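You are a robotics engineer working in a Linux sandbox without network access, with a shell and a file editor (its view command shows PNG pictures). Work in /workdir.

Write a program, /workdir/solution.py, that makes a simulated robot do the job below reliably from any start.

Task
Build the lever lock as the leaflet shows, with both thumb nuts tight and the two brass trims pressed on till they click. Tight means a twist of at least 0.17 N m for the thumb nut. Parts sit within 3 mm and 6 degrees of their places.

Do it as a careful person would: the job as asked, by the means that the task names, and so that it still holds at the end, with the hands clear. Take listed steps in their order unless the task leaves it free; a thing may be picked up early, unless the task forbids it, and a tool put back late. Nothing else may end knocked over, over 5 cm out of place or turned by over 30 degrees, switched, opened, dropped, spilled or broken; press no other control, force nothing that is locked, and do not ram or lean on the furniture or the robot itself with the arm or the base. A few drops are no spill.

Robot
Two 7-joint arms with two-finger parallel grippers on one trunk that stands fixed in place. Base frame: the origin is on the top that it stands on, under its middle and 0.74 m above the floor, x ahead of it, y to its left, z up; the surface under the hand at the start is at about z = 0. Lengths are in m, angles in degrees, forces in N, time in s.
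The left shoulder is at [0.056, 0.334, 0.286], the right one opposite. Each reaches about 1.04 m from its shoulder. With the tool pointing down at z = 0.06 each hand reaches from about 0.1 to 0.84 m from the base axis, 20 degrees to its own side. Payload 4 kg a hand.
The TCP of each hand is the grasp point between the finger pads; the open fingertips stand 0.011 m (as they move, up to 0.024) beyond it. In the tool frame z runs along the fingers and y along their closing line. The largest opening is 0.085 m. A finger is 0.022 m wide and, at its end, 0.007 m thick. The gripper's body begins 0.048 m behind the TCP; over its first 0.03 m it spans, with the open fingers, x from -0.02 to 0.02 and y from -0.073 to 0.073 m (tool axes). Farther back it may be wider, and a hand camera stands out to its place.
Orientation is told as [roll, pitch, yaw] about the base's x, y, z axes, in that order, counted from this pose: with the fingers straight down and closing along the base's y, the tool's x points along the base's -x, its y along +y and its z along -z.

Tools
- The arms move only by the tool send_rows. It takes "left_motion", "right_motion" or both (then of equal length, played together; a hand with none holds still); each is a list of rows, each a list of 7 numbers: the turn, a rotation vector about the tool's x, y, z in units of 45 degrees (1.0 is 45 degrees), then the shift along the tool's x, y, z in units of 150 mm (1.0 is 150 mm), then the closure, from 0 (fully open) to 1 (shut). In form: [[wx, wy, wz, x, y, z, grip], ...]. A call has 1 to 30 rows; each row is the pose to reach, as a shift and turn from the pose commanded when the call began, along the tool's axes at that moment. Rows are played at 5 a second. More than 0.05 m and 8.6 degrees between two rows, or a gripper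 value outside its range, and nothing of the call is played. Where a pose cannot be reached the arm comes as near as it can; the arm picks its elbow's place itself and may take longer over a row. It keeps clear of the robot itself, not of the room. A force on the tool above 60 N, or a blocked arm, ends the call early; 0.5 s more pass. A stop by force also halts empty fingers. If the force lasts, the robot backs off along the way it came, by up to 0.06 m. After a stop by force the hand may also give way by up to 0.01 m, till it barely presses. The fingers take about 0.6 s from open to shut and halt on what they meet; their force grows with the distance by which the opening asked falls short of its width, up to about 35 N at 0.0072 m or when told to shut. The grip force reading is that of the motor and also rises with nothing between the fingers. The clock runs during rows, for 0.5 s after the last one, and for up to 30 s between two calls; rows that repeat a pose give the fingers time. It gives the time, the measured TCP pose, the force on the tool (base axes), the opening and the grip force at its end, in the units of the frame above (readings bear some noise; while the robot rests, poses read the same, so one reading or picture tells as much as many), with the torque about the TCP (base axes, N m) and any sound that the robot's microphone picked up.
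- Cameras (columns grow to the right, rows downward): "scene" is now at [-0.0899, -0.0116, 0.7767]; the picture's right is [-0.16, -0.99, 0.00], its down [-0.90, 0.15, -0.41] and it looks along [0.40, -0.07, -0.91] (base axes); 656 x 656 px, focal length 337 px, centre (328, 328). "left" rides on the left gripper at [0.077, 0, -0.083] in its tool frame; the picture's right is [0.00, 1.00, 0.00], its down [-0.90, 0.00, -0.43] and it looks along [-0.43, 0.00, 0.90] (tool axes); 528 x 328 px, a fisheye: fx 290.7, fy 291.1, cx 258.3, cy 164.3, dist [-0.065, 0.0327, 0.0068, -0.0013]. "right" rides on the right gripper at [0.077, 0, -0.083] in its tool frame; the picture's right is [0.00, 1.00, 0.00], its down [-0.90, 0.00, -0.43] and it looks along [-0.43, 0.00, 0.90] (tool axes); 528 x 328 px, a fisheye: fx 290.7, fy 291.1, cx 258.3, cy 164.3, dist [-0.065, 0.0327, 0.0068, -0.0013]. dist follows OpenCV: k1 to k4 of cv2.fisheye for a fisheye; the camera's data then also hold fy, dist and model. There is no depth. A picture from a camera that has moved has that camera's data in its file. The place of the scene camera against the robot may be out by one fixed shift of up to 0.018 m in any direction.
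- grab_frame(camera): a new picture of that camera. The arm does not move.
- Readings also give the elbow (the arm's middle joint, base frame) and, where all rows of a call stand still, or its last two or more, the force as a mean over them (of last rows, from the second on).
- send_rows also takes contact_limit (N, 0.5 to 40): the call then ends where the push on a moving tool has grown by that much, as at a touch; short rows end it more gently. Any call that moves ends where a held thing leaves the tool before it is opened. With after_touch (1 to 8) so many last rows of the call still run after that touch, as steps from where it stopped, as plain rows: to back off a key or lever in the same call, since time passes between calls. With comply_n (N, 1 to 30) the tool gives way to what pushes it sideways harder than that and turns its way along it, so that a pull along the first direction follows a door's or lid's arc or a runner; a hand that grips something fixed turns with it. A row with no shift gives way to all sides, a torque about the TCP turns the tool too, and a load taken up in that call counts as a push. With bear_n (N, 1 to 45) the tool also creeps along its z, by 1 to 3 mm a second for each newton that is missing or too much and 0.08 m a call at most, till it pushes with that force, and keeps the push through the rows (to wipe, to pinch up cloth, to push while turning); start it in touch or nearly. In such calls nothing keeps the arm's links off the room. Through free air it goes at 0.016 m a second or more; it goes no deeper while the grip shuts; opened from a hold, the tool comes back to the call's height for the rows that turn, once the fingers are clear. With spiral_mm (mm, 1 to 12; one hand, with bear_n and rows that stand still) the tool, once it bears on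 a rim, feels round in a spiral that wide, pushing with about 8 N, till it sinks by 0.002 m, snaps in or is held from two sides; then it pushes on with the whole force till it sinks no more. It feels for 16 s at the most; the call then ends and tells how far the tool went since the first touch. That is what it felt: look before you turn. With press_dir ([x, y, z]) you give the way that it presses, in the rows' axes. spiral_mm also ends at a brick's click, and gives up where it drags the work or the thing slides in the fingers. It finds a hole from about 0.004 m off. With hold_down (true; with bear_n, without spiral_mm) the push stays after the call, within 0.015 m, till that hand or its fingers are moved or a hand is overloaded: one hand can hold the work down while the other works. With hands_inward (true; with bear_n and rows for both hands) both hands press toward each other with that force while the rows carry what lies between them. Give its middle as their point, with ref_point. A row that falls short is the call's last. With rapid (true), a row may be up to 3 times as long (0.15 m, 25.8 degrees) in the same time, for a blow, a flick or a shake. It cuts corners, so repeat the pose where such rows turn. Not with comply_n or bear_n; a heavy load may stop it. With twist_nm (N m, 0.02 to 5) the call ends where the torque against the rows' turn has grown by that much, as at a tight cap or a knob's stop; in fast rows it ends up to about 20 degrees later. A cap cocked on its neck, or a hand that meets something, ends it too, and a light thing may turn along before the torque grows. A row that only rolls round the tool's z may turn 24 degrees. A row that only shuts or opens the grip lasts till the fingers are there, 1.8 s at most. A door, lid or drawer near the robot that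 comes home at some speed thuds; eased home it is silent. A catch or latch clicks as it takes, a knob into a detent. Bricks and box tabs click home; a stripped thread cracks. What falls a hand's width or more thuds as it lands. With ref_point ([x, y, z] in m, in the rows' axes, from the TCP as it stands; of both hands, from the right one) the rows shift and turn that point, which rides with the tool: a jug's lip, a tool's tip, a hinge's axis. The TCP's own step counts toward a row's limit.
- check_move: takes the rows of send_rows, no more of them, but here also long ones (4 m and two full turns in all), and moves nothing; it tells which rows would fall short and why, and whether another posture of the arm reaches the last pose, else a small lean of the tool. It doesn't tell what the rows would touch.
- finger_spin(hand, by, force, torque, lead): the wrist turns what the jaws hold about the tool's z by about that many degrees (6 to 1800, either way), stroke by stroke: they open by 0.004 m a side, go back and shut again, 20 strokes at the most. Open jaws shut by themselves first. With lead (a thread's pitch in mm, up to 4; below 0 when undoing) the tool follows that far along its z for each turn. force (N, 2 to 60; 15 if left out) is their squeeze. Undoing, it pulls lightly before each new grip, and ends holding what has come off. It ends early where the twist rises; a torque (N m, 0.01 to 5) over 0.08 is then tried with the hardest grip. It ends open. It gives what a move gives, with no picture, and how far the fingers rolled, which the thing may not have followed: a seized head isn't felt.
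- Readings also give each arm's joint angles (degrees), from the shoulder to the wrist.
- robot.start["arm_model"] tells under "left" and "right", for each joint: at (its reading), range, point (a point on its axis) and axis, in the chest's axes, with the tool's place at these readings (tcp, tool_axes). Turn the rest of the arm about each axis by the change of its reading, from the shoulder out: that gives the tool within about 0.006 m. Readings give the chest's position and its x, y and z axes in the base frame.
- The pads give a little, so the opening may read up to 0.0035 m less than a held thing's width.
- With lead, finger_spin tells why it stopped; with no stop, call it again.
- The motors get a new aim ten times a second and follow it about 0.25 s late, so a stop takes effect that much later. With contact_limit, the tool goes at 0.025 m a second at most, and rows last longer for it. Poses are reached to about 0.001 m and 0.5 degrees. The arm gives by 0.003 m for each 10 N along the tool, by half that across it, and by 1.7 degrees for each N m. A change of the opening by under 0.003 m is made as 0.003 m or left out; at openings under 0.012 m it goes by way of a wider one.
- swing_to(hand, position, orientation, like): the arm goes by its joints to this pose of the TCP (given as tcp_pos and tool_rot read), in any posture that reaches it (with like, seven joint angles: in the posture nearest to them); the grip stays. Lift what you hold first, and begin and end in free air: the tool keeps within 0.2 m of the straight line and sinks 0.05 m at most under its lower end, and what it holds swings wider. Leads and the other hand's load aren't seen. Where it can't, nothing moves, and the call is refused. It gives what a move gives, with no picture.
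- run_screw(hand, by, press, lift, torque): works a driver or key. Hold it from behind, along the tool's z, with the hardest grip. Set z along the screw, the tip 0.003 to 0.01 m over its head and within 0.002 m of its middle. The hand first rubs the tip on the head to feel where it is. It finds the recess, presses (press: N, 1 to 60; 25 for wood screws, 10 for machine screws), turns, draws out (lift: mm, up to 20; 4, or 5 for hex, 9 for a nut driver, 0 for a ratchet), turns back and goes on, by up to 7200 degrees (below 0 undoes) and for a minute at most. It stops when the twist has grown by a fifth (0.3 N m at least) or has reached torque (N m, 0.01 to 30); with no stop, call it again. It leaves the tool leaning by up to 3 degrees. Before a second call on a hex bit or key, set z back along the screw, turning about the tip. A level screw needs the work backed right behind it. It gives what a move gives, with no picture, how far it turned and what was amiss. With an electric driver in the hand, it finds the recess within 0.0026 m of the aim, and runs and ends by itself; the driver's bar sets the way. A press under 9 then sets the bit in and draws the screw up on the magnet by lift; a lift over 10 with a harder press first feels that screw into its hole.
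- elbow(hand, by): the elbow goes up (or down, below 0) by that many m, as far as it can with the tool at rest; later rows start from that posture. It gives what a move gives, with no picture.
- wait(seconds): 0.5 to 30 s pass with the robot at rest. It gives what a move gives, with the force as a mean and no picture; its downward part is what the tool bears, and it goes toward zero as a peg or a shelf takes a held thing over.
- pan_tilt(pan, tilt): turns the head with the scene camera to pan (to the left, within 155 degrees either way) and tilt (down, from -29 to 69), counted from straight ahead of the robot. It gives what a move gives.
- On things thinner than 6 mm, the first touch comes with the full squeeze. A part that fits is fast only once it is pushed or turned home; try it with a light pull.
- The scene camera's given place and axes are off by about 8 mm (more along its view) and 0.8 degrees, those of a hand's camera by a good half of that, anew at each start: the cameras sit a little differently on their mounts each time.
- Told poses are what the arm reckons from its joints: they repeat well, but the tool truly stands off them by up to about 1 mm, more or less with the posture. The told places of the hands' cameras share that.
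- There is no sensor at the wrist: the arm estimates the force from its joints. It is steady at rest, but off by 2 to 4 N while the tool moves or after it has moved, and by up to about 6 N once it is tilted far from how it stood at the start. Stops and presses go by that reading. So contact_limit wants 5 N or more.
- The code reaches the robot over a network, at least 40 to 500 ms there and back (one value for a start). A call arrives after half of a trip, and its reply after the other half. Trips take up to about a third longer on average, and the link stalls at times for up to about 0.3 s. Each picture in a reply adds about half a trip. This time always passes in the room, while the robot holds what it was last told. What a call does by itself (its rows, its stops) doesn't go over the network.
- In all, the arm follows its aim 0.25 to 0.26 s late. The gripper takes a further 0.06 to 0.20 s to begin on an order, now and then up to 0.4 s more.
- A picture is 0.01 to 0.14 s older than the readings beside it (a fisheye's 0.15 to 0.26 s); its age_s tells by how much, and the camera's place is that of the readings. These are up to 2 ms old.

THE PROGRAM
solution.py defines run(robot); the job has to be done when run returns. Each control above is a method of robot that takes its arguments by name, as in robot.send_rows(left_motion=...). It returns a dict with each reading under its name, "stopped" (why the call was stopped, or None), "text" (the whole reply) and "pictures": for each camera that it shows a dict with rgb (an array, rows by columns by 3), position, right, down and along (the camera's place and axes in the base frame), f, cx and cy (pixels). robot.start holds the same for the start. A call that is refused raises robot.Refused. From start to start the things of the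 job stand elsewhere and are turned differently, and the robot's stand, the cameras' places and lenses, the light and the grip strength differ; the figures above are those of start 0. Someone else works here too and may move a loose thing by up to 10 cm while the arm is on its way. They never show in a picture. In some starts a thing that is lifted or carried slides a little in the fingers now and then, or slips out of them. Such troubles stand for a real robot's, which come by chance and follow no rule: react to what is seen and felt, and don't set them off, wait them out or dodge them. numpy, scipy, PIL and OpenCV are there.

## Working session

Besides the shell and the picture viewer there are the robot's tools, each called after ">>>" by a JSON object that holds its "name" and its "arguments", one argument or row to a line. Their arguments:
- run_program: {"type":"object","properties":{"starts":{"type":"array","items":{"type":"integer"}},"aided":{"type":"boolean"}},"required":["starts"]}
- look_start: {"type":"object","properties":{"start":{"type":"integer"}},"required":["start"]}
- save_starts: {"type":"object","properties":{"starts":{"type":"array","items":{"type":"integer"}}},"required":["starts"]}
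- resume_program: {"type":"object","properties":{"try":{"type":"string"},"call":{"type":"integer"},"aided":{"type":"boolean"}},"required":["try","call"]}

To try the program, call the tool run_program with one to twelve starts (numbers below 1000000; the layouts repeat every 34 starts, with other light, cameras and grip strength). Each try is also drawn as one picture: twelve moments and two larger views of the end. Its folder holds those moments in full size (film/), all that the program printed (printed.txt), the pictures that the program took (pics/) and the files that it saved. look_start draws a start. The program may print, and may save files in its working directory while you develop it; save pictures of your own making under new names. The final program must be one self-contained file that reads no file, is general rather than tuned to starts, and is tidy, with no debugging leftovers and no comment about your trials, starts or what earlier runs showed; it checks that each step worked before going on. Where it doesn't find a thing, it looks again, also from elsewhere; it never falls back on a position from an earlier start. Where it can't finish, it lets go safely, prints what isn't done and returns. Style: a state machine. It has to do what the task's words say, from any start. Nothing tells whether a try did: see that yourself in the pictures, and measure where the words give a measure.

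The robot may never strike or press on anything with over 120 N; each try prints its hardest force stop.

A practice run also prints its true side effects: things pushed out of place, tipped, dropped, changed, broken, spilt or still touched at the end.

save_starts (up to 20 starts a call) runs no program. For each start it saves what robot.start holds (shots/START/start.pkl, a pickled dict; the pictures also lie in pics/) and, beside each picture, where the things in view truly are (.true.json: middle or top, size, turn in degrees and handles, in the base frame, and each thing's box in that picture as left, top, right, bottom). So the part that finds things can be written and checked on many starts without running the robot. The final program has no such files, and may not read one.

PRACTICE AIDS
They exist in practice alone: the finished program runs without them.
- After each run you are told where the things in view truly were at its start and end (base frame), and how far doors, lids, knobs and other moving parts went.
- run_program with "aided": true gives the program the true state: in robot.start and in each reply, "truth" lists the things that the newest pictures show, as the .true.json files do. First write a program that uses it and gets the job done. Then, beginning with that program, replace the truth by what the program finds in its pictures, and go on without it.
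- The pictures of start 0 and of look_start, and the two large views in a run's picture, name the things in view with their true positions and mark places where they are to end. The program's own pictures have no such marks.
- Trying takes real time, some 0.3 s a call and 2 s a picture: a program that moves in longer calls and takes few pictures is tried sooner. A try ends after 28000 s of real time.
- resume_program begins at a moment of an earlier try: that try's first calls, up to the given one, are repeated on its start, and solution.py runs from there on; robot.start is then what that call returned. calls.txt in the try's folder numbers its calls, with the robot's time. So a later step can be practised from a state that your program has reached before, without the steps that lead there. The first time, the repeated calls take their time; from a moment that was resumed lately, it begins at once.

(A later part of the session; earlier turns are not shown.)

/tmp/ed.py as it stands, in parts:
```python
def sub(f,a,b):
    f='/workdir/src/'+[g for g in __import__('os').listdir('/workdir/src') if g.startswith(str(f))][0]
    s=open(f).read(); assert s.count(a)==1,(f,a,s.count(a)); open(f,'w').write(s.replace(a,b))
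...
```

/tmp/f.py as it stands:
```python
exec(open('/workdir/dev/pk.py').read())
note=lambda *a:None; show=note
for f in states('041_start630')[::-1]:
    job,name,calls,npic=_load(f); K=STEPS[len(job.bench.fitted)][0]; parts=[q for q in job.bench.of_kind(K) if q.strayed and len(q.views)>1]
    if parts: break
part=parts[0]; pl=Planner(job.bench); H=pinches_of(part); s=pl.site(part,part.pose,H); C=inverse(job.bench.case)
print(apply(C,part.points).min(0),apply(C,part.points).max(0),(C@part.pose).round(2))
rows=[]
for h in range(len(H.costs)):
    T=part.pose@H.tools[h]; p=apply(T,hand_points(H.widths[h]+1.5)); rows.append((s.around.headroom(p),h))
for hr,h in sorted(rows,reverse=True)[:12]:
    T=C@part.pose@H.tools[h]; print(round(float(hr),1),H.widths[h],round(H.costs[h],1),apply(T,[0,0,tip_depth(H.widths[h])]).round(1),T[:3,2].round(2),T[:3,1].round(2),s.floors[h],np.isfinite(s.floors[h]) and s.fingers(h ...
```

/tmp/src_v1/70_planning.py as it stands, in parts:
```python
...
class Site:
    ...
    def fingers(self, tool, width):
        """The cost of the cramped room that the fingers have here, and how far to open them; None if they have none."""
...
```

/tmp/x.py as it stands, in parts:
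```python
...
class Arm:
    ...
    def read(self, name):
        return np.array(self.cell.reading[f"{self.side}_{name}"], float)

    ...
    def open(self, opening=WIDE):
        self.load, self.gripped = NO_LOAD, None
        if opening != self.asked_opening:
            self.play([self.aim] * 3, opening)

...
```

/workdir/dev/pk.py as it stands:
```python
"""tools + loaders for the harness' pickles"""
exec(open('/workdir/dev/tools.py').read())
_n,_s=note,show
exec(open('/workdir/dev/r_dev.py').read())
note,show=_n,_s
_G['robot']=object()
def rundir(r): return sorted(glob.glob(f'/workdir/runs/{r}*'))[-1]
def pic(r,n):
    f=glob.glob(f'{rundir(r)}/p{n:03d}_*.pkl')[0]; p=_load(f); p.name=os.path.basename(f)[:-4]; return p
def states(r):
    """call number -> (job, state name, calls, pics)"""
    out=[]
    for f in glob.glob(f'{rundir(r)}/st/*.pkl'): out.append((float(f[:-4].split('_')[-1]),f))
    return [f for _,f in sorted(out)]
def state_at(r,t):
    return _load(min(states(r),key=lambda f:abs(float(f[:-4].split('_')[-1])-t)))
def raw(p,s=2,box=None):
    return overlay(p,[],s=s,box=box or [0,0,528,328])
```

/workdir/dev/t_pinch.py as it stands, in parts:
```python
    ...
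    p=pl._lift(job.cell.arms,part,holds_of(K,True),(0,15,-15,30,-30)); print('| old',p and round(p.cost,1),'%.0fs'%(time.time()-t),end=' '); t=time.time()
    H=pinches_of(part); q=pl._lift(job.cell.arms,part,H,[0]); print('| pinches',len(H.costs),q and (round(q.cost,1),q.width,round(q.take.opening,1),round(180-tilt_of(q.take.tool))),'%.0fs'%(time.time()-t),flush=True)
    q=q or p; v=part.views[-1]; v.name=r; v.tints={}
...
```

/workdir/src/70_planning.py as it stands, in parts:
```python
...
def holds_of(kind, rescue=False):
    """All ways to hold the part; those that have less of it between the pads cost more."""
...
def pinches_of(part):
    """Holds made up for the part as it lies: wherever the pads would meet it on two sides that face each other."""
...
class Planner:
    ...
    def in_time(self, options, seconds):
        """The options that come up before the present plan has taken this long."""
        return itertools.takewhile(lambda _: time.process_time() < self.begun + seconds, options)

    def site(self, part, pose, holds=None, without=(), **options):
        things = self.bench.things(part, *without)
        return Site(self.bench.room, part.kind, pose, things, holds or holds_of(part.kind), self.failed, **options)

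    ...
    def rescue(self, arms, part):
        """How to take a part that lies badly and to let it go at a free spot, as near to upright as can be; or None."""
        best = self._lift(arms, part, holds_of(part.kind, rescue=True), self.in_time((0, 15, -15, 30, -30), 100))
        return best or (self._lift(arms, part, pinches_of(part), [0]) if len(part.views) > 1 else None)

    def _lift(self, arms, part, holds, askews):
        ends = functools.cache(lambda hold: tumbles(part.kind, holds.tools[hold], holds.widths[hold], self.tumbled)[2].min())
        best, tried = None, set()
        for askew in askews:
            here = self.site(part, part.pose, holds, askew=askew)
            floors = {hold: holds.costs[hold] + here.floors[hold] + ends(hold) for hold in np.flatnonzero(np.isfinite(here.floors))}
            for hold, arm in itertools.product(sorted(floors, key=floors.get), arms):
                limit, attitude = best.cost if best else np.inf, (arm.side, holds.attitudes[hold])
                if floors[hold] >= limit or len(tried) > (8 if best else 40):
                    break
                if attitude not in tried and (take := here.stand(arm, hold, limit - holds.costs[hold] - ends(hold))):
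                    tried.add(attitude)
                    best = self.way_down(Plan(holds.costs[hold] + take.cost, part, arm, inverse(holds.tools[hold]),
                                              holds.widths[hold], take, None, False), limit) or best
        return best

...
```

```bash
cd /workdir; python /tmp/f.py; python dev/t_pinch.py 041_start630; sed -n 1,200p src/25_parts.py
```

```text
[-41.29  34.04  23.51] [21.72 53.71 46.39] [[ 1.    0.01 -0.01  9.74]
 [-0.    0.64  0.77 42.29]
 [ 0.01 -0.77  0.64 33.92]
 [ 0.    0.    0.    1.  ]]
3.4 5 18.9 [-44.7  37.3  44.2] [-0.25  0.05 -0.97] [0.18 0.98 0.  ] inf False
3.4 5 18.9 [-45.8  37.5  44.2] [-0.25  0.05 -0.97] [-0.18 -0.98 -0.  ] inf False
3.2 6 13.9 [-33.2  36.   41.6] [ 0. -0. -1.] [0.18 0.98 0.  ] inf False
3.2 6 13.9 [-33.   36.   41.6] [-0. -0. -1.] [-0.18 -0.98 -0.  ] inf False
3.2 6 15.8 [-33.3  37.3  41.6] [-0. -0. -1.] [-0. -1. -0.] inf False
3.2 6 15.8 [-34.3  37.3  41.5] [ 0. -0. -1.] [0. 1. 0.] inf False
3.2 6 15.2 [-36.1  36.5  41.5] [ 0. -0. -1.] [0.18 0.98 0.  ] inf False
3.2 6 16.0 [-36.3  37.3  41.5] [-0. -0. -1.] [-0. -1. -0.] inf False
3.2 6 15.2 [-35.9  36.5  41.5] [-0. -0. -1.] [-0.18 -0.98 -0.  ] inf False
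3.2 6 16.1 [-37.3  37.3  41.5] [ 0. -0. -1.] [0. 1. 0.] inf False
3.2 6 17.3 [-38.9  37.   41.5] [-0. -0. -1.] [-0.18 -0.98 -0.  ] inf False
3.2 6 17.3 [-39.1  37.   41.5] [ 0. -0. -1.] [0.18 0.98 0.  ] inf False
041_start630 red lever at [-10.  44.  35.] tilt 50 | old None 1s | pinches 720 None 1s


# ----------------------------------------------------------------------------------------------
# The kit's parts, each in axes of its own with z up as it sits in the lock
# ----------------------------------------------------------------------------------------------

UPRIGHT, OVER = [np.eye(4)], [turn(x=180)]
ON_SIDE, ON_END = [turn(x=90), turn(x=-90)], [turn(y=90), turn(y=-90)]

# A point that the pads must cover, how far past it they may reach, their closing direction (None for along z)
# and the part's width there.
Grip = collections.namedtuple("Grip", "point depth yaw width cost", defaults=[0.0])


class Kind:
    """A kind of part.

    `twins` are the turns that leave the part looking the same. `rests` are its attitudes on the bench, the usual
    one first; after a fall it may lie on any of its `sides`, and may then be taken by the `rescue` grips too.
    `drop` is how far over its seat it is let go, where the fingers cannot follow it down; if it meets something
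    more than `slack` above that, it has not gone in. It comes down from at least `entry` above, and on a slant
    from `berth` along the case's x, to pass what stands close by its seat. A picture has to bear it out by
    `proof` for it to count as seated."""

    def __init__(self, name, colour, shape, grips=(), rescue=(), turns=1, flip=None,
                 rests=UPRIGHT, sides=OVER + ON_SIDE + ON_END, drop=0.0, slack=1.5, entry=4.0, berth=0.0, proof=1.15):
        self.name, self.colour, self.shape, self.grips, self.rescue = name, colour, shape, grips, rescue
        self.turns, self.drop, self.slack, self.entry, self.berth, self.proof = turns, drop, slack, entry, berth, proof
        self.middle = (shape.points.min(0) + shape.points.max(0)) / 2
        self.radius = float(length(shape.points - self.middle).max())
        self.twins = [turn(z=360 / turns * k) for k in range(turns)]
        if flip:
            self.twins += [self.turned(*flip) @ twin for twin in self.twins]
        self.rests, self.sides = [self.resting(attitude) for attitude in rests], []
        for side in (*rests, *sides):
            if all((old @ twin)[2, :3] @ side[2, :3] < 0.9 for old in self.sides for twin in self.twins):
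                self.sides.append(side)

    def turned(self, x=0.0, y=0.0, z=0.0):
        """The turn by this rotation vector round the part's middle."""
        return shift(*self.middle) @ turn(x, y, z) @ shift(*-self.middle)

    def resting(self, attitude):
        """The pose in this attitude with the middle over the origin and the lowest point at z = 0."""
        x, y, _ = apply(attitude, self.middle)
        return shift(-x, -y, -apply(attitude, self.shape.points)[:, 2].min()) @ attitude

    def tilt(self, pose):
        """How far the part in this pose leans from upright."""
        return min(tilt_of(pose @ twin) for twin in self.twins)


def lever(name, notch, gate):
    outline = np.r_[[(-50.9, 12.9), (-50.9, -12.9), (-25, -12.9), (-19, notch), (-9, notch), (-3.5, -12.9), (0, -12.9)],
                    arc(0, 0, 12, -70, 70), [(0, 12.9)]]
    window = [(-40, -4.3), (-32, -4.3), (-32, gate - 2), (-25, gate - 2), (-25, -4.3), (-17, -4.3),
              (-17, 4.3), (-25, 4.3), (-25, gate + 2), (-32, gate + 2), (-32, 4.3), (-40, 4.3)]
    shape = Shape(prism(outline, 0, LEVER), disc(0, 0, 3.95, 0, LEVER, hole=True), prism(window, 0, LEVER, hole=True))
    edges = (-48, 90, 26, 1), (-36, 90, 26, 0.5), (-26, 90, 26, 0.3), (-1, 90, 26, 1), (-19.5, 0, 63, 2)
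    rescue = [*(Grip((x, 0, z), 7, *edge) for x, *edge in edges for z in (0, LEVER)),
              *(Grip((x, y, 2), 8, None, LEVER, 1) for x, y in ((-46, 0), (7, 0), (-30, 8), (-30, -8), (-8, 8), (-8, -6)))]
    return Kind(f"{name} lever", name, shape, [Grip((-36, 0, LEVER), 7, 90, 26)], rescue,
                sides=OVER + ON_SIDE, drop=2.5, slack=1.2)


LEVER = 4.0
ROUND = 24
LEVERS = [lever("red", -11.2, 1.4), lever("blue", -8.1, -2.05), lever("yellow", -10.1, 0.4),
          lever("green", -11.8, 2.25), lever("purple", -8.8, -0.75)]
SPRING = Kind(
    "spring", "coil", Shape(disc(0, 0, 6.4, -16, 16), pose=shift(z=6.4) @ turn(y=90)),
    [Grip((x, 0, 6.4), 5.6, 90, 12.8, abs(x) / 8) for x in (0, 2, -2, 10, -10)] + [Grip((0, 0, 6.4), 5.4, 0, 32, 3)],
    turns=2, sides=ON_END, drop=3, slack=2.5, berth=-5, proof=0.75)
LATCH = Kind(
    "latch bolt", "brass",
    Shape(prism([(-63.4, 9.9), (-51.1, -9.9), (-30.4, -9.9), (-30.4, 9.9)], 0, 17.9),
          block(-30.4, 53.9, -3.9, 3.9, 0, 15.8), block(53.9, 61.9, -17.7, 9.8, 0, 15.8)),
    [Grip((x, 0, 15.8), 13.8, 90, 8, abs(x + 4) / 20) for x in (-6, 8, 22)] + [Grip((-40, 0, 17.9), 15, 90, 19.8, 4)],
    [Grip((x, 0, 8), 7, yaw, width, abs(x + 4) / 20) for x in (-16, -4, 12, 28, 40) for yaw, width in ((90, 8), (None, 15.8))],
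    sides=OVER + ON_SIDE, slack=2.6)
SNIB = Kind(
    "snib", "orange",
    Shape(block(-16.8, -2.7, -8.9, 8.9, 0, 20), block(-2.7, 2.7, -5, 5, 0, 20), block(2.7, 11.1, -10.8, 10.8, 0, 20)),
    [Grip((-2.85, 0, 20), 16, 0, 28), Grip((6, 0, 20), 16, 90, 21.6, 3)],
    [Grip((-2.85, 0, 10), 7, 0, 28), Grip((6, 0, 10), 7, 90, 21.6), Grip((-11, 0, 10), 5, 90, 17.8, 1),
     Grip((-2.85, 0, 10), 7, None, 20)], flip=(180, 0, 0), slack=6, proof=0.95)
# The follower's hub has eight flats; taken across its corners it would roll between the pads.
FOLLOWER = Kind(
    "follower", "black",
    Shape(disc(0, 0, 10.9, 0, 22), block(-4.5, 4.5, -4.5, 4.5, 0, 22, hole=True),
          prism(apply(turn(z=114), np.c_[rectangle(10.3, 31, -3.45, 3.45), np.zeros(4)])[:, :2], 6.4, 16.2)),
    [Grip((0, 0, 22), 16, yaw, 21.8) for yaw in (45, 0)],
    [*(Grip((0, 0, 11), 7, yaw, 21.8) for yaw in (45, 0)), Grip((0, 0, 11), 7, None, 22, 1),
     *(Grip((0, 0, z), 4, yaw, 21.8, 1) for z in (1.5, 20.5) for yaw in (92, 114, 136))], proof=0.95)
DEAD_BOLT = Kind(
    "dead bolt", "steel",
    Shape(block(-87, -54, -13.9, 13.9, 0, 17.6), block(-54, 12.2, -12, 12, 0, 3.8), disc(0, 0, 3.85, 0, 3.8, hole=True),
          block(-37.9, -33.2, -2.8, 2.8, 3.8, 24.8)),
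    [Grip((x, 0, 17.6), 14.6, 90, 28, cost) for x, cost in ((-56, 0), (-70, 1), (-85, 2))]
    + [Grip((-35.5, 0, 24.8), 12, yaw, 5, 4) for yaw in (0, 90)],
    [Grip((x, 0, 9), 7, yaw, width) for x in (-62, -78) for yaw, width in ((90, 28), (None, 17.6))],
    sides=OVER + ON_SIDE, slack=6, proof=0.95)
SLEEVE = Kind(
    "sleeve", "white", Shape(*ring(0, 0, 3.5, 7.15, 0, 24.7)),
    [Grip((0, 0, 24.7), 16.7, 90, 14.3), Grip((0, 0, 16), 5, 90, 14.3, 1.5)], [Grip((0, 0, 12.3), 5, None, 24.7, 2)],
    turns=ROUND, flip=(180, 0, 0), rests=UPRIGHT + ON_END[:1], drop=10, slack=4, proof=0.85)
BARREL = Kind(
    "key barrel", "brass",
    Shape(prism(np.r_[arc(0, 0, 8.9, -75.4, 255.4), arc(0, 0, 4, 235.8, -55.8)], 0, 22)),
    [Grip((0, 0, 22), 16, yaw, 17.8, abs(yaw) / 40) for yaw in (0, 20, -20, 40, -40)],
    [*(Grip((0, 0, 14), 6, yaw, 17.8) for yaw in range(0, 180, 20)), Grip((0, 0, 11), 6, None, 22, 2)],
    flip=(0, 180, 0), proof=0.95)
HANDLE = block(-36, 5.2, 5.2, 19, PLATE, 16.5)
COVER = Kind(
    "clear plate", None,
    Shape(block(-79.4, 79.4, -59.4, 59.4, 0, PLATE), block(-76.4, 76.4, -56.4, 56.4, PLATE - 0.01, PLATE, hole=True),
          HANDLE, *ring(*SPINDLE, 17.4, 19.7, PLATE, 4.5),
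          prism(arc(-22, -38.1, 14.5, radius_y=19.55), PLATE, 4.5),
          prism(arc(-22, -38.1, 12.55, radius_y=17.6), PLATE, 4.5, hole=True),
          disc(*SPINDLE, 6.85, PLATE - 0.01, PLATE, hole=True),
          *(disc(x, y, 3.46, PLATE - 0.01, PLATE, hole=True) for x, y in STUDS), spacing=2, opaque=Shape(HANDLE)),
    [Grip((-6, 12.1, 16.5), 11.5, 90, 13.8), Grip((-15.4, 12.1, 16.5), 11.5, 0, 41.2, 2)],
    sides=(), slack=3.5, entry=STUD_TOP - RIM)
NUT = Kind(
    "thumb nut", "brass", Shape(disc(0, 0, 7, 0, 3), disc(0, 0, 11.6, 3, 13), disc(0, 0, 3.2, 0, 13, hole=True)),
    [Grip((0, 0, 13), 10.5, 90, 23.4)], [Grip((0, 0, 8), 6, 90, 23.4), Grip((0, 0, 6.5), 6, None, 13, 1)],
    turns=ROUND, slack=9)
ROUND_TRIM = Kind(
    "round trim", "brass", Shape(*ring(0, 0, 6.8, 16.4, 0, 7.7)),
    [Grip((0, 0, 7.7), 6.7, 90, 33)], [Grip((0, 0, 3.8), 5, 90, 33), Grip((10, 0, 3.8), 6, None, 7.7, 1)],
    turns=ROUND, sides=ON_SIDE, slack=5.5)
OVAL_TRIM = Kind(
    "oval trim", "brass",
    Shape(prism(arc(0, -4.05, 12, radius_y=17), 0, 7.7), prism(keyhole(4.45, 2.8, 13.9), 0, 7.7, hole=True)),
    [Grip((0, -4.05, 7.7), 6.7, 0, 24), Grip((0, -4.05, 7.7), 6.7, 90, 34, 3)],
    [Grip((0, -4.05, 3.8), 5, yaw, width, 1) for yaw, width in ((0, 24), (90, 34), (None, 7.7))], sides=ON_END, slack=5.5)
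KEY = Kind(
    "key", None,
    Shape(prism(arc(0, 59.1, 15.8, radius_y=12.7), -2.4, 2.4), prism(arc(0, 61.7, 8, radius_y=5.7), -2.4, 2.4, hole=True),
          rod(3.4, 0, 46.6), prism([(-3.4, 4.6), (-3.4, 18.6), (-12.3, 18.6), (-12.3, 14.5), (-10.3, 14), (-10.3, 12),
                                    (-13.3, 11.5), (-13.3, 9), (-11.5, 8.5), (-11.5, 4.6)], -1.6, 1.6),
          pose=turn(z=90) @ turn(x=90)),
    [Grip((0, 0, 54), 6, 0, 4.8), *(Grip((x, 0, 59.1), 5, 90, 31.6, 3 + abs(x) / 2) for x in (0, 2.4, -2.4))],
    [Grip((x, 0, z), 5.6, 90, 6.8, (34 - z) / 10) for x in (3.4, -3.4) for z in (31, 34)]
    + [Grip((x, 0, 11), 3.8, 90, 16.7, 2) for x in (1.6, -1.6)],
    rests=ON_END, sides=(), slack=4)
KNOB_SPINDLE = Shape(block(-3.5, 3.5, -3.5, 3.5, 0, 34.6), spacing=0.6)
KNOB_HEAD = Shape(lathe(0, 0, [(10, 34.6), (10, 37.5), (6.3, 39), (6.3, 46.8), (13.5, 49.8), (17.2, 53.8), (18.1, 58.8),
                               (17, 63.8), (14, 66.8), (9, 68)]))
KNOB = Kind(
    "knob", "white", Shape(*KNOB_SPINDLE.solids, *KNOB_HEAD.solids),
    [Grip((0, 0, 58.8), 8.8, yaw, 36, abs(yaw - 45) / 60) for yaw in range(0, 90, 15)] + [Grip((0, 0, 22), 5, 90, 7, 2)],
    turns=4, rests=[np.eye(4), turn(y=76), turn(y=180)], sides=(), slack=4, proof=0.85)

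TRIMS = [OVAL_TRIM, ROUND_TRIM]
FELT = [NUT, KEY]
# Turned over in this way, a lever differs only by its notch and gate, and the follower by its square hole.
TURNED_OVER = {**{kind: kind.turned(x=180) for kind in LEVERS}, FOLLOWER: shift(z=22) @ turn(z=2 * 114) @ turn(x=180)}
PITCH = 1.0
TIGHT = 0.2
KNOB_PLAY = 13

BOARD = 8.0
LEVER_BOARD = Kind(
    "lever board", None,
    Shape(block(-137, 137, -50, 50, 0, BOARD),
          *(block(x - 28, x + 28, y - 8, y + 8, BOARD, 16) for x, y in ((-94, -28), (0, -28), (94, -28), (-94, 28), (0, 28))),
          *(disc(x, y, 1.8, BOARD, 14) for x in (82, 106) for y in (20, 36)), spacing=4))
KEY_BOARD = Kind(
    "key board", None,
    Shape(block(-30, 91, -83, 28, 0, BOARD), block(-14, 14, -17.5, 14.5, BOARD, 33),
          block(47, 75, -14, 14, BOARD, 33), block(57, 65, -4, 4, BOARD, 33, hole=True),
          disc(0, -61, 2.8, BOARD, 18), disc(61, -61, 2.8, BOARD, 18), spacing=2.5))
BOARDS = [LEVER_BOARD, KEY_BOARD]
KEY_STAND = shift(0, 1, BOARD)


# ----------------------------------------------------------------------------------------------
# The leaflet: the parts in their order, with their places in the case's axes
# ----------------------------------------------------------------------------------------------

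LID = RIM + PLATE
STEPS = [
    (SPRING, planar(50.3, 35, FLOOR)),
    (LATCH, planar(-32, 35, FLOOR)),
    (SNIB, planar(78, -32, FLOOR)),
    (FOLLOWER, planar(*SPINDLE, FLOOR)),
    (DEAD_BOLT, planar(*PIVOT, FLOOR)),
    *((kind, planar(*PIVOT, FLOOR + 3.8 + LEVER * layer)) for layer, kind in enumerate(LEVERS)),
    *((SLEEVE, planar(*stud, FLOOR)) for stud in STUDS),
    (BARREL, planar(*KEYHOLE, FLOOR)),
    (COVER, planar(0, 0, RIM)),
    *((NUT, planar(*stud, LID)) for stud in STUDS),
    (OVAL_TRIM, planar(*KEYHOLE, LID)),
    (ROUND_TRIM, planar(*SPINDLE, LID)),
    (KEY, planar(*KEYHOLE, FLOOR)),
    (KNOB, planar(*SPINDLE, FLOOR + 3)),
]
```

```bash
cd /workdir; grep -n "class Relief" -A48 src/*.py | cut -d- -f3- | head -70; grep -n "def close_on" -B2 -A22 src/60_arm.py; grep -n "def holds" -A8 src/60_arm.py; cat dev/r_inj.py; cat dev/every.txt; cat dev/r_dev.py
```

```text
src/10_geometry.py:264:class Relief:
    """The heights of the things within `half` of a spot, each widened by a margin."""

    CELLS = 600

    def __init__(self, centre, things, half=150):
        self.corner, self.cell = centre[:2] - half, 2 * half / self.CELLS
        outlines = []
        for shape, pose in things:
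            pose = pose @ inverse(shape.drawn)
            for rings, hole in shape.solids:
                rings = apply(pose, rings)
                for band in () if hole else zip(rings, rings[1:]):
                    cells = np.round((np.array(band)[..., :2] - self.corner) / self.cell * 16).astype(np.int32)
                    flat = cells if abs(pose[2, 2]) > 0.99 else [cv2.convexHull(cells.reshape(-1, 2))]
                    outlines += [(np.array(band)[..., 2].max(), outline) for outline in flat]
        self.maps = {0: np.zeros((self.CELLS, self.CELLS), np.float32)}
        for height, outline in sorted(outlines, key=lambda item: item[0]):
            cv2.fillPoly(self.maps[0], [outline], float(height), shift=4)

    def headroom(self, points, margin=0):
        """How far the points could sink before one of them meets something."""
        if margin not in self.maps:
            side = 2 * round(margin / self.cell) + 1
            self.maps[margin] = cv2.dilate(self.maps[0], cv2.getStructuringElement(cv2.MORPH_ELLIPSE, (side, side)))
        cells = np.clip(((points[..., :2] - self.corner) / self.cell + 0.5).astype(int), 0, self.CELLS - 1)
        return (points[..., 2] - self.maps[margin][cells[..., 1], cells[..., 0]]).min(-1)


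def hidden_by(things, points, eye):
    hidden = np.zeros(len(points), bool)
    for shape, pose in things:
        back = inverse(pose)
        hidden[~hidden] = shape.hides(apply(back, points[~hidden]), apply(back, eye))
    return hidden
85-            self.play([self.aim] * 3, opening)
86-
87:    def close_on(self, width):
88-        """Shuts the fingers; tells whether they met something of this width."""
89-        self.play([self.aim] * 3, 0)
90-        return self.holds(width)
91-
92-    def holds(self, width):
93-        return abs(self.opening - width + 0.5) < 2.5
94-
95-    def swing(self, joints, tool=None, halvings=3):
96-        """Goes by the joints to this posture. A swing that is refused is made in halves or, if it is short, in rows."""
97-        tool = self.limb.frames(joints)[2] if tool is None else tool
98-        angles = Rotation.from_matrix((tool @ DOWN)[:3, :3]).as_euler("xyz", degrees=True)
99-        try:
100-            reply = self.cell.call("swing_to", hand=self.side, position=(tool[:3, 3] / 1000).tolist(),
101-                                   orientation=angles.tolist(), like=joints.tolist())
102-        except NoWay:
103-            if np.abs(joints - self.joints).max() > 25 and halvings:
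104-                self.swing((joints + self.joints) / 2, None, halvings - 1)
105-                return self.swing(joints, tool, halvings - 1)
106-            if np.abs(joints - self.joints).max() > 25:
107-                raise
108-            stopped = self.move(tool, step=15, contact_limit=15)
109-        else:
92:    def holds(self, width):
93-        return abs(self.opening - width + 0.5) < 2.5
94-
95-    def swing(self, joints, tool=None, halvings=3):
96-        """Goes by the joints to this posture. A swing that is refused is made in halves or, if it is short, in rows."""
97-        tool = self.limb.frames(joints)[2] if tool is None else tool
98-        angles = Rotation.from_matrix((tool @ DOWN)[:3, :3]).as_euler("xyz", degrees=True)
99-        try:
100-            reply = self.cell.call("swing_to", hand=self.side, position=(tool[:3, 3] / 1000).tolist(),


# ---- injected drops ----
_START=int(os.getcwd().split('start')[-1]); _R=np.random.default_rng(_START)
_EVERY=int(open('/workdir/dev/every.txt').read())
_DROPS={s:(_R.choice(['lift','mid','mid','case','high']),_R.uniform(0.15,0.95)) for s in range(20) if (s+_START)%_EVERY==0}
def _drop(job,where):
    arm=job.arm; note('INJECT',job.kind.name,where,apply(inverse(job.bench.case),apply(arm.tool@job.plan.held,job.kind.middle)))
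    g=arm.gripped; arm.gripped=None; arm.play([arm.aim]*4,arm.opening+10); arm.gripped=g; arm.play([arm.aim]*3,0)
    note('INJECT failed',arm.opening)
_bring=Cell.bring
def _brought(self,arm,tools,points,things):
    job=_G['job']; d=_DROPS.pop(len(job.bench.fitted),None)
    if not d: return _bring(self,arm,tools,points,things)
    if d[0]=='lift': _drop(job,'lift')
    if d[0]=='high': arm.move(shift(z=25)@arm.aim,step=8); _drop(job,'high')
    total=length((tools[0]-arm.aim)[:2,3]); sw=Arm.swing
    def swing(a,*x):
        sw(a,*x)
        if a is arm and d[0]=='mid' and length((tools[0]-arm.aim)[:2,3])<d[1]*total: _drop(job,'mid')
    Arm.swing=swing
    try: _bring(self,arm,tools,points,things)
    finally: Arm.swing=sw
    _drop(job,'case')
Cell.bring=_brought
3


# ---- development harness ----
import pickle, glob, os, json, traceback
np.set_printoptions(precision=2,suppress=True,linewidth=200)
_G=dict(n=0,calls=0,pic=0,job=None,state='')
_KINDS={K.name:K for K in [s[0] for s in STEPS]+BOARDS}
def _fmt(a):
    if isinstance(a,(float,np.floating)): return '%.2f'%a
    if isinstance(a,np.ndarray): return '['+' '.join('%.2f'%x for x in a.ravel())+']'
    return str(a)
def note(*a):
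    with open('log.txt','a') as f: f.write('%d %.0fs '%(_G['calls'],_G.get('t',0))+' '.join(map(_fmt,a))+'\n')
def show(pic,items,s=3):
    im=cv2.resize(np.ascontiguousarray(pic.rgb[:,:,::-1]),None,fx=s,fy=s,interpolation=cv2.INTER_CUBIC)
    for k,(sh,T) in enumerate(items):
        idx,_=pic.visible(sh,T,[o for o in items if o[0] is not sh])
        for q in pic.project(apply(T,sh.points[idx]))*s+(s-1)/2:
            cv2.circle(im,tuple(np.round(q*16).astype(int)),9,[(0,255,0),(255,0,255),(0,0,255),(255,255,0)][k%4],-1,cv2.LINE_AA,4)
    cv2.imwrite('o%03d_%s.jpg'%(_G['pic'],_G['state']),cv2.rotate(im,cv2.ROTATE_180),[1,88])
class _P(pickle.Pickler):
    def persistent_id(self,o):
        if isinstance(o,Kind): return ('K',o.name)
        if o is _G['robot']: return ('R',)
        if isinstance(o,type) and globals().get(o.__name__) is o and o.__module__==Job.__module__: return ('T',o.__name__)
        if isinstance(o,Shape):
            for k,v in globals().items():
                if v is o: return ('T',k)
            for k,v in _KINDS.items():
                if v.shape is o: return ('S',k)
    def reducer_override(self,o):
        if isinstance(o,Picture):
            d={k:v for k,v in vars(o).items() if k in('camera','tool','opening','fingers','rgb','focal','centre','fisheye','told','pose','balls')}
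            d['tints']={}
            return object.__new__,(Picture,),d
        return NotImplemented
class _U(pickle.Unpickler):
    def persistent_load(self,p):
        return _KINDS[p[1]] if p[0]=='K' else _G['robot'] if p[0]=='R' else _KINDS[p[1]].shape if p[0]=='S' else globals()[p[1]]
Picture.image=functools.cached_property(lambda s:s.rgb.astype(np.float32)); Picture.image.__set_name__(Picture,'image')
def _dump(o,f):
    with open(f,'wb') as h: _P(h).dump(o)
def _load(f):
    with open(f,'rb') as h: return _U(h).load()
_call=Cell.call
def _logged(self,name,**k):
    try: r=_call(self,name,**k)
    except NoWay as e: note('REFUSED',name,e,{a:np.round(b,3).tolist() if a!='hand' else b for a,b in k.items() if 'motion' not in a}); raise
    finally: _G['calls']+=1
    _G['t']=r.get('time_s',_G.get('t',0)); _G['last']=r
    extra=[l for l in r.get('text','').split('\n') if not l.startswith(('left','right','time_s','chest','head pan','taken','stopped','strokes','fingers rolled'))]
    if r.get('stopped') and 'as much as was asked' not in r['stopped'] or extra: note('!!',name,r.get('stopped'),extra)
    with open('text.txt','a') as f: f.write('#%d %s %s\n%s\n'%(_G['calls'],name,{a:b for a,b in k.items() if 'motion' not in a},r.get('text','')))
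    return r
Cell.call=_logged
_play=Arm.play
def _played(self,poses,*a,**k):
    r=_play(self,poses,*a,**k)
    with open('aims.txt','a') as f: f.write(json.dumps([_G['calls'],self.side,bool(r),poses[-1].tolist(),self.tool.tolist(),self.joints.tolist(),self.read('ft_force').tolist()])+'\n')
    return r
Arm.play=_played
_look=Arm.look
def _saved(self):
    p=_look(self); _G['pic']+=1; _dump(p,'p%03d_%s.pkl'%(_G['pic'],_G['state'])); return p
Arm.look=_saved
def _key(r): return '%.4f_%.4f_%.1f'%(sum(r['left_tcp_pos']),sum(r['right_tcp_pos']),r['time_s'])
def _hook(job,state):
    _G['state']=state.__name__; _G['job']=job
    if _G.get('last') and job.bench:
        keep=job.cell.reading; job.cell.reading={k:v for k,v in keep.items() if k not in('pictures','truth')}
        os.makedirs('st',exist_ok=True); f='st/%s.pkl'%_key(keep)
        if not os.path.exists(f): _dump((job,state.__name__,_G['calls'],_G['pic']),f)
        job.cell.reading=keep
    note('>>',state.__name__,len(job.bench.fitted) if job.bench else '')
def _wrap(name):
    f=getattr(Job,name)
    @functools.wraps(f)
    def g(self,*a):
        if _G.get('depth'): return f(self,*a)
        _hook(self,g); t0=time.process_time(); _G['depth']=1
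        try:
            if STOP(self,name): return None
            return f(self,*a)
        except (Trouble,Stuck) as e: note('TROUBLE',name,e); raise
        except Exception: note('EXCEPTION',traceback.format_exc()); raise
        finally:
            _G['depth']=0
            if time.process_time()-t0>8: note('cpu',time.process_time()-t0)
    setattr(Job,name,g)
def STOP(job,name): return False
_run=run
def run(robot):
    _G['robot']=robot
    for n in STATES: _wrap(n)
    try:
        if robot.start['time_s']>0.5:
            num=lambda k:np.array(list(map(float,k.split('_'))))*(100,100,1)
            f=min(sorted(glob.glob('/workdir/runs/*_%s/st/*.pkl'%os.getcwd().split('_')[-1]),reverse=True),key=lambda f:round(length(num(os.path.basename(f)[:-4])-num(_key(robot.start))),1))
            note('key',_key(robot.start))
            job,name,_G['calls'],_G['pic']=_load(f); job.cell.reading=robot.start; note('resumed',f)
            job.run(RESUME(job,name))
        else: _run(robot)
    except Exception: note(traceback.format_exc()); print(traceback.format_exc()[-600:])
def RESUME(job,name): return getattr(job,name)
STATES='find_case survey resurvey seek examine note_slip pass_over choose approach grasp gauge carry align insert screw centre press release inspect note_done recover set_down give_up finish'.split()
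```

```bash
cd /workdir; cat >> /tmp/f.py <<'EOF'
print()
for play in 1.5,3,4,5,6.5:
    s=pl.site(part,part.pose,H,play=play); ok=np.flatnonzero(np.isfinite(s.floors)); good=[h for h in ok if s.fingers(h,0)]
    print(play,len(ok),len(good),[(H.widths[h],round(H.costs[h],1),s.fingers(h,0)) for h in sorted(good,key=lambda h:H.costs[h])[:4]])
EOF
python /tmp/f.py | tail -6; ls runs | tail -70 | tr '\n' ' '; ls runs/030_start306 | head -30; df -h /workdir | tail -1
```

```text
1.5 91 0 []
3 110 8 [(np.int64(62), np.float64(8.0), (0.8, np.float64(66.5))), (np.int64(62), np.float64(8.0), (0, np.int64(72))), (np.int64(62), np.float64(8.0), (0, np.int64(72))), (np.int64(62), np.float64(8.0), (0, np.int64(72)))]
4 115 16 [(np.int64(62), np.float64(8.0), (0.8, np.float64(66.5))), (np.int64(62), np.float64(8.0), (0, np.int64(72))), (np.int64(62), np.float64(8.0), (0, np.int64(72))), (np.int64(62), np.float64(8.0), (0, np.int64(72)))]
5 119 22 [(np.int64(62), np.float64(8.0), (0.8, np.float64(66.5))), (np.int64(62), np.float64(8.0), (0, np.int64(72))), (np.int64(62), np.float64(8.0), (0, np.int64(72))), (np.int64(62), np.float64(8.0), (0, np.int64(72)))]
6.5 120 26 [(np.int64(62), np.float64(8.0), (0.8, np.float64(66.5))), (np.int64(62), np.float64(8.0), (0, np.int64(72))), (np.int64(62), np.float64(8.0), (0, np.int64(72))), (np.int64(62), np.float64(8.0), (0, np.int64(72)))]
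035_start449 035_start450 035_start451 035_start453 035_start454 035_start459 035_start467 035_start487 036_start454 037_start510 037_start512 037_start513 037_start514 037_start515 037_start520 037_start523 037_start524 037_start526 037_start528 038_start559 038_start563 038_start564 038_start565 038_start566 038_start567 038_start568 038_start570 038_start571 038_start572 039_start579 039_start584 039_start585 039_start586 039_start587 039_start589 039_start590 039_start595 039_start603 039_start607 039_start608 039_start609 040_start610 040_start611 040_start612 040_start614 040_start615 040_start616 040_start617 040_start622 040_start625 040_start626 041_start610 041_start612 041_start627 041_start628 041_start629 041_start630 041_start631 041_start632 041_start633 042_start634 042_start635 042_start636 042_start637 042_start638 042_start639 042_start640 042_start641 042_start642 042_start643 aims.txt
calls.txt
film.png
log.txt
o008_examine.jpg
o009_approach.jpg
o010_align.jpg
o011_inspect.jpg
o014_examine.jpg
o015_approach.jpg
o016_align.jpg
o017_inspect.jpg
o019_align.jpg
o020_align.jpg
o021_align.jpg
o022_inspect.jpg
o025_examine.jpg
o026_approach.jpg
o027_align.jpg
o028_inspect.jpg
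o030_align.jpg
o031_inspect.jpg
o033_align.jpg
o034_inspect.jpg
o037_examine.jpg
o039_examine.jpg
o041_examine.jpg
o043_examine.jpg
p001_find_case.pkl
p002_survey.pkl
/dev/vda        252G   70G   12G  87% /
```

```bash
cd /workdir; cat dev/t_dead.py; cat dev/mem.sh; sed -n 1,40p dev/t_plan.py; cat dev/ed.py; cat build.sh
```

```text
# a part falls at a random place between where it lay and the case: does the planner get it to its seat?
exec(open('/workdir/dev/fake.py').read())
src=open('/workdir/dev/t_plan.py').read(); exec(src[src.index('KINDS='):src.index("if __name__")])
Arm.picture=lambda s,f: Picture(f,s.side,s.tool,s.opening)
def land(K,T,z=0):
    f=outer_faces(K); d=-T[2,:3]
    for _ in range(8): d=unit(f[np.argmax(f@d)])
    return planar(*apply(T,K.middle)[:2],z,0)@K.resting(swung(T[:3,:3]@d,-UP)@shift(*-T[:3,3])@T)
def test(k,seed):
  _,b=setup(k); cell=Cell(Fake(k)); pl=Planner(b); rng=np.random.default_rng(k+100*seed)
  for K,G in STEPS:
    old=b.of_kind(K)[:1]; b.loose=[q for q in b.loose if q not in old]
    origin=old[0].middle if old else pl.free_spots(Part(K,np.eye(4)))[rng.integers(12)]
    for _ in range(200):
        s=rng.uniform(0,1)**2; p=origin*(1-s)+b.case[:3,3]*s+rng.normal(0,25,3)
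        side=K.rests[0] if rng.uniform()<0.5 else K.sides[rng.integers(len(K.sides))]
        T=land(K,planar(*p[:2],0,rng.uniform(0,360))@K.resting(side)); pts=apply(T,K.shape.points)
        rel=Relief(T[:3,3],b.things()); h=-rel.headroom(pts-(0,0,0))
        if h>0.5:
            T=shift(z=h)@T; pts=apply(T,K.shape.points); low=pts[pts[:,2]<h+0.5]
            if h>9 or np.mean(rel.headroom(low[:,None])<0.6)<0.9: continue
        if b.ours(pts).all() and b.room.workplace(pts).min()>1: break
    else: b.fitted.append((K,G)); continue
    part=Part(K,T,1,strayed=True); b.loose.append(part); out=[]; t0=time.time(); ok=False; pl.tumbled.clear(); worst=0
    for _ in range(6):
        t1=time.time(); p=pl.plan(cell.arms,[part],b.case@shift(z=K.drop)@G); worst=max(worst,time.time()-t1)
        if not p: out.append('NONE'); break
        out.append(f'{p.arm.side[0]} w{p.width:.0f} {180-tilt_of(p.take.tool):.0f}/{180-tilt_of(p.put.tool):.0f} c{p.cost:.0f}')
        if p.final: ok=True; break
        if K.tilt(p.put.pose)>12: pl.tumbled.append(-p.put.pose[2,:3])
        part.pose=land(K,p.put.pose); out[-1]+=f'>{K.tilt(part.pose):.0f}'
    near=min((cdist(apply(T,K.shape.points[::3])[:,:2],apply(P,S.points[::3])[:,:2]).min() for S,P in b.things(part)))
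    print('OK  ' if ok else 'DEAD',k,seed,K.name,'tilt %.0f'%K.tilt(T),'at',apply(inverse(b.case),apply(T,K.middle)).round(),'near %.0f room %.0f'%(near,b.room.clearance(apply(T,K.shape.points))),'%.0fs'%worst,*out,sep=' | ',flush=True)
    if not ok: pickle.dump((k,len(b.fitted),T),open(f'/tmp/dead_{k}_{seed}_{len(b.fitted)}.pkl','wb'))
    b.loose.remove(part); b.fitted.append((K,G))
if __name__=='__main__':
  for k in range('ab'.index(sys.argv[1]),34,2): test(k,int(sys.argv[2]))
#!/bin/bash
while true; do echo "$(date +%T) $(free -m | awk '/Mem/{print $3,$7}') $(ps -eo rss,pcpu,comm | awk '/python/{printf "%d/%d ",$1/1024,$2}')" >> /workdir/mem.log; sleep 60; done
exec(open('/workdir/dev/tools.py').read())
KINDS={K.name:K for K in [s[0] for s in STEPS]+BOARDS}
class A: pass
def setup(k):
    d=pickle.load(open(f'/workdir/dev/bench/{k}.pkl','rb')); C=d['case']; b=Bench(C,room_of(k,C))
    b.loose=[Part(KINDS[n],T,w) for n,T,w,_ in d['loose']]
    for K,T,t in true_poses(k):
        if K in (SPRING,BARREL,KEY) or (K is KNOB and t<5) or K in LEVERS:
            T=shift(z=-apply(T,K.shape.points)[:,2].min())@T if apply(T,K.shape.points)[:,2].min()<2 else T
            b.loose=[p for p in b.loose if p.kind is not K]+[Part(K,T)]
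    s=pickle.load(open(f'/workdir/shots/{k}/start.pkl','rb')); c=A(); c.arms=[]
    for h in ('left','right'):
        a=A(); a.side=h; a.limb=Limb(s['arm_model'][h],np.array(s['chest position'])); c.arms.append(a)
    return c,b
if __name__=='__main__':
  for k in (list(map(int,sys.argv[1:])) if sys.argv[1] not in 'ab' else range('ab'.index(sys.argv[1]),34,2)):
    c,b=setup(k); P=Planner(b); out=[]; t0=time.time()
    for K,G in STEPS:
        parts=b.of_kind(K)
        if parts:
            p=parts[0]; txt=''; t1=time.time()
            for _ in range(3):
                pl=P.plan(c.arms,parts,b.case@shift(z=K.drop)@G)
                if pl is None: txt+='NONE'; break
                txt+='%s%.0f/%.0f'%(pl.arm.side[0],pl.cost,180-tilt_of(pl.put.tool))
                p=pl.part
                if pl.final: break
                txt+='>'; p.pose=pl.put.pose
            if time.time()-t1>8: txt+='(%.0fs)'%(time.time()-t1)
            if 'NONE' in txt or 's' in txt or '>' in txt or pl.cost>5 or len(sys.argv)<3 and sys.argv[1] not in 'ab': out.append(K.name.replace(' lever','')+':'+txt)
            b.loose.remove(p)
        b.fitted.append((K,G))
    print(k,'%.0fs'%(time.time()-t0),*out,flush=True)

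def sub(f,a,b):
    f='/workdir/src/'+[g for g in __import__('os').listdir('/workdir/src') if g.startswith(str(f))][0]
    s=open(f).read(); assert s.count(a)==1,(f,a,s.count(a)); open(f,'w').write(s.replace(a,b))
def cut(f,a,b,new):
    "replaces from the start of a up to (not including) b"
    f='/workdir/src/'+[g for g in __import__('os').listdir('/workdir/src') if g.startswith(str(f))][0]
    s=open(f).read(); assert s.count(a)==1,(f,a,s.count(a)); i=s.index(a); j=s.index(b,i+1) if b else len(s); open(f,'w').write(s[:i]+new+s[j:])
#!/bin/bash
# build.sh [extra dev file] : concatenates src into solution.py
cat /workdir/src/[1-8]*.py "$@" > /workdir/solution.py
python -c "import ast,sys; ast.parse(open('/workdir/solution.py').read())" && wc -l /workdir/solution.py
```

```bash
cd /workdir; grep -h -i "slip\|left the tool" runs/03[4-9]_*/printed.txt runs/04*_*/printed.txt | cut -d: -f1 | sort | uniq -c | sort -rn; ls -d runs/03[4-9]_* runs/04* | wc -l; grep -l -i "slip\|left the tool" runs/03[4-9]_*/printed.txt runs/04*_*/printed.txt | wc -l; for r in runs/03[4579]_* runs/041_*; do grep -A12 ">> note_slip" $r/log.txt 2>/dev/null | grep -m9 "examined" | sed "s|^|$(basename $r) |"; done | cut -c1-150
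```

```text
      7 thumb nut
      5 latch bolt
      4 yellow lever
      3 purple lever
      3 green lever
      3 follower
      3 clear plate
      2 snib
      2 oval trim
      2 key barrel
      2 key
      2 dead bolt
      1 spring
      1 sleeve
      1 round trim
      1 red lever
      1 blue lever
82
27
034_start419 332 578s examined 0.84 [417.10 -284.45 15.57] [-10.10 -21.22 -4.80] 89.98 [283.54 90.13]
034_start423 155 343s examined 0.68 [165.25 -71.99 11.64] [-28.35 -49.91 -5.52] 179.13 [139.46 179.57]
034_start435 82 200s examined 0.65 [377.68 -15.82 16.38] [11.18 3.61 -12.57] 7.94 [83.60 37.65]
034_start435 353 711s examined 0.85 [361.60 64.03 2.95] [9.90 -12.30 0.90] 179.40 [170.16 179.43]
034_start439 379 734s examined 0.83 [347.22 432.26 7.66] [7.72 9.30 -2.36] 154.61 [133.51 154.61]
034_start439 459 887s examined 0.88 [374.31 340.93 18.38] [-0.33 1.43 0.31] 0.00 [144.29 0.14]
034_start439 622 1189s examined 0.95 [256.58 748.73 6.53] [-1.20 -6.55 0.02] 0.52 [359.99 6.06]
034_start439 758 1729s examined 0.77 [80.35 443.18 3.81] [5.86 -4.90 -0.16] 0.17 [156.88 129.68]
034_start440 229 396s examined 0.84 [274.22 186.16 17.80] [-0.99 -0.31 -0.20] 0.00 [229.42 1.05]
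035_start448 271 489s examined 0.87 [491.82 -18.92 18.06] [0.29 -0.20 0.01] 0.61 [217.77 4.62]
035_start449 209 464s examined 0.88 [419.77 290.13 18.86] [0.04 1.35 0.81] 0.43 [185.38 3.01]
035_start450 433 726s examined 0.70 [188.38 47.39 8.40] [0.52 3.69 -0.19] 0.40 [268.41 109.83]
035_start454 160 308s examined 0.85 [276.17 -92.11 12.35] [-1.81 -5.05 -0.24] 0.00 [119.61 72.82]
035_start454 514 1062s examined 0.86 [194.90 152.24 6.75] [31.79 -1.45 -0.30] 179.60 [316.26 179.60]
035_start454 542 1123s examined 0.26 [307.98 89.98 19.65] [9.06 21.76 6.87] 87.18 [186.96 87.30]
035_start459 291 512s examined 0.85 [434.23 393.22 18.09] [-0.21 0.30 0.04] 0.26 [152.61 0.46]
037_start512 56 125s examined 0.82 [337.32 680.25 8.97] [0.40 -0.28 -0.01] 0.00 [316.36 9.28]
037_start514 220 389s examined 0.88 [305.02 184.16 18.15] [-1.10 -0.31 0.14] 0.00 [214.69 0.73]
037_start520 169 404s examined 0.86 [82.63 -141.52 11.09] [1.03 -0.23 0.08] 0.15 [379.39 26.26]
037_start523 682 1686s examined 1.00 [363.57 -120.76 43.90] [-0.18 -0.06 -25.00] 0.00 [309.24 0.03]
039_start586 278 499s examined 0.88 [384.29 361.06 1.96] [18.56 15.97 -47.16] 0.66 [115.08 5.66]
039_start603 377 706s examined 0.74 [168.64 -102.62 10.86] [-1.50 -1.58 -0.37] 0.34 [94.37 163.15]
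039_start603 507 1079s examined 0.68 [253.31 15.35 6.90] [-1.21 3.07 0.38] 0.00 [198.89 0.98]
041_start628 462 755s examined 0.97 [232.80 99.66 8.53] [0.24 0.18 0.00] 0.20 [244.42 23.14]
041_start630 305 626s examined 0.67 [336.91 -100.53 35.23] [13.46 -2.85 -5.07] 49.57 [55.06 49.59]
041_start630 313 640s examined 0.63 [337.30 -100.44 35.61] [0.39 0.09 0.38] 49.75 [55.45 49.75]
```

```bash
cd /workdir; python - <<'EOF'
exec(open('dev/ed.py').read())
sub('70','''        best = self._lift(arms, part, holds_of(part.kind, rescue=True), self.in_time((0, 15, -15, 30, -30), 100))
        return best or (self._lift(arms, part, pinches_of(part), [0]) if len(part.views) > 1 else None)

    def _lift(self, arms, part, holds, askews):
''','''        best = self._lift(arms, part, holds_of(part.kind, rescue=True), self.in_time((0, 15, -15, 30, -30), 100))
        return best or (self._lift(arms, part, pinches_of(part), [0], play=4) if len(part.views) > 1 else None)

    def _lift(self, arms, part, holds, askews, **options):
''')
sub('70','here = self.site(part, part.pose, holds, askew=askew)\n            floors','here = self.site(part, part.pose, holds, askew=askew, **options)\n            floors')
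EOF
sed -i 's/q=pl._lift(job.cell.arms,part,H,\[0\])/q=pl._lift(job.cell.arms,part,H,[0],play=4)/' dev/t_pinch.py; python dev/t_pinch.py 041_start630; head -c 900 dev/fake.py; head -5 dev/pk.py; head -8 dev/tools.py
```

```text
041_start630 red lever at [-10.  44.  35.] tilt 50 | old None 1s | pinches 720 (np.float64(9.4), np.int64(62), np.int64(68), 0) 2s
# kinematic stand-in for the robot, for testing planners offline
exec(open('/workdir/dev/tools.py').read())
class Fake:
    class Refused(Exception): pass
    def __init__(s,k):
        s.start=pickle.load(open(f'/workdir/shots/{k}/start.pkl','rb')); s.r=dict(s.start); s.t=0; s.log=[]
        s.L={h:Limb(s.start['arm_model'][h],np.array(s.start['chest position'])) for h in ('left','right')}
    def set(s,h,q):
        T=s.L[h].frames(q)[2]; s.r=dict(s.r); s.r[h+'_joint angles']=q; s.r[h+'_tcp_pos']=T[:3,3]/1000
        s.r[h+'_tool_rot']=Rotation.from_matrix((T@DOWN)[:3,:3]).as_euler('xyz',degrees=True); return s.r
    def swing_to(s,hand,position,orientation,like):
        d=np.abs(np.array(like)-s.r[hand+'_joint angles']).max(); s.t+=d/20+0.5; s.log.append((hand[0],round(d)))
        return s.set(hand,np.array(like))
    def send_rows(s,**k):
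        for h in ('left','right'):
        """tools + loaders for the harness' pickles"""
exec(open('/workdir/dev/tools.py').read())
_n,_s=note,show
exec(open('/workdir/dev/r_dev.py').read())
note,show=_n,_s
import sys, os, glob, pickle, time
sys.path.insert(0,'/workdir/dev')
for _f in sorted(glob.glob('/workdir/src/[1-8]*.py')):
    exec(compile(open(_f).read(),_f,'exec'))
np.set_printoptions(precision=2,suppress=True,linewidth=200)
def load(f,usecam=True):
    p=pickle.load(open(f,'rb'))
    T=np.eye(4); T[:3,:3]=p['R']; T[:3,3]=p['tcp']*1000
```

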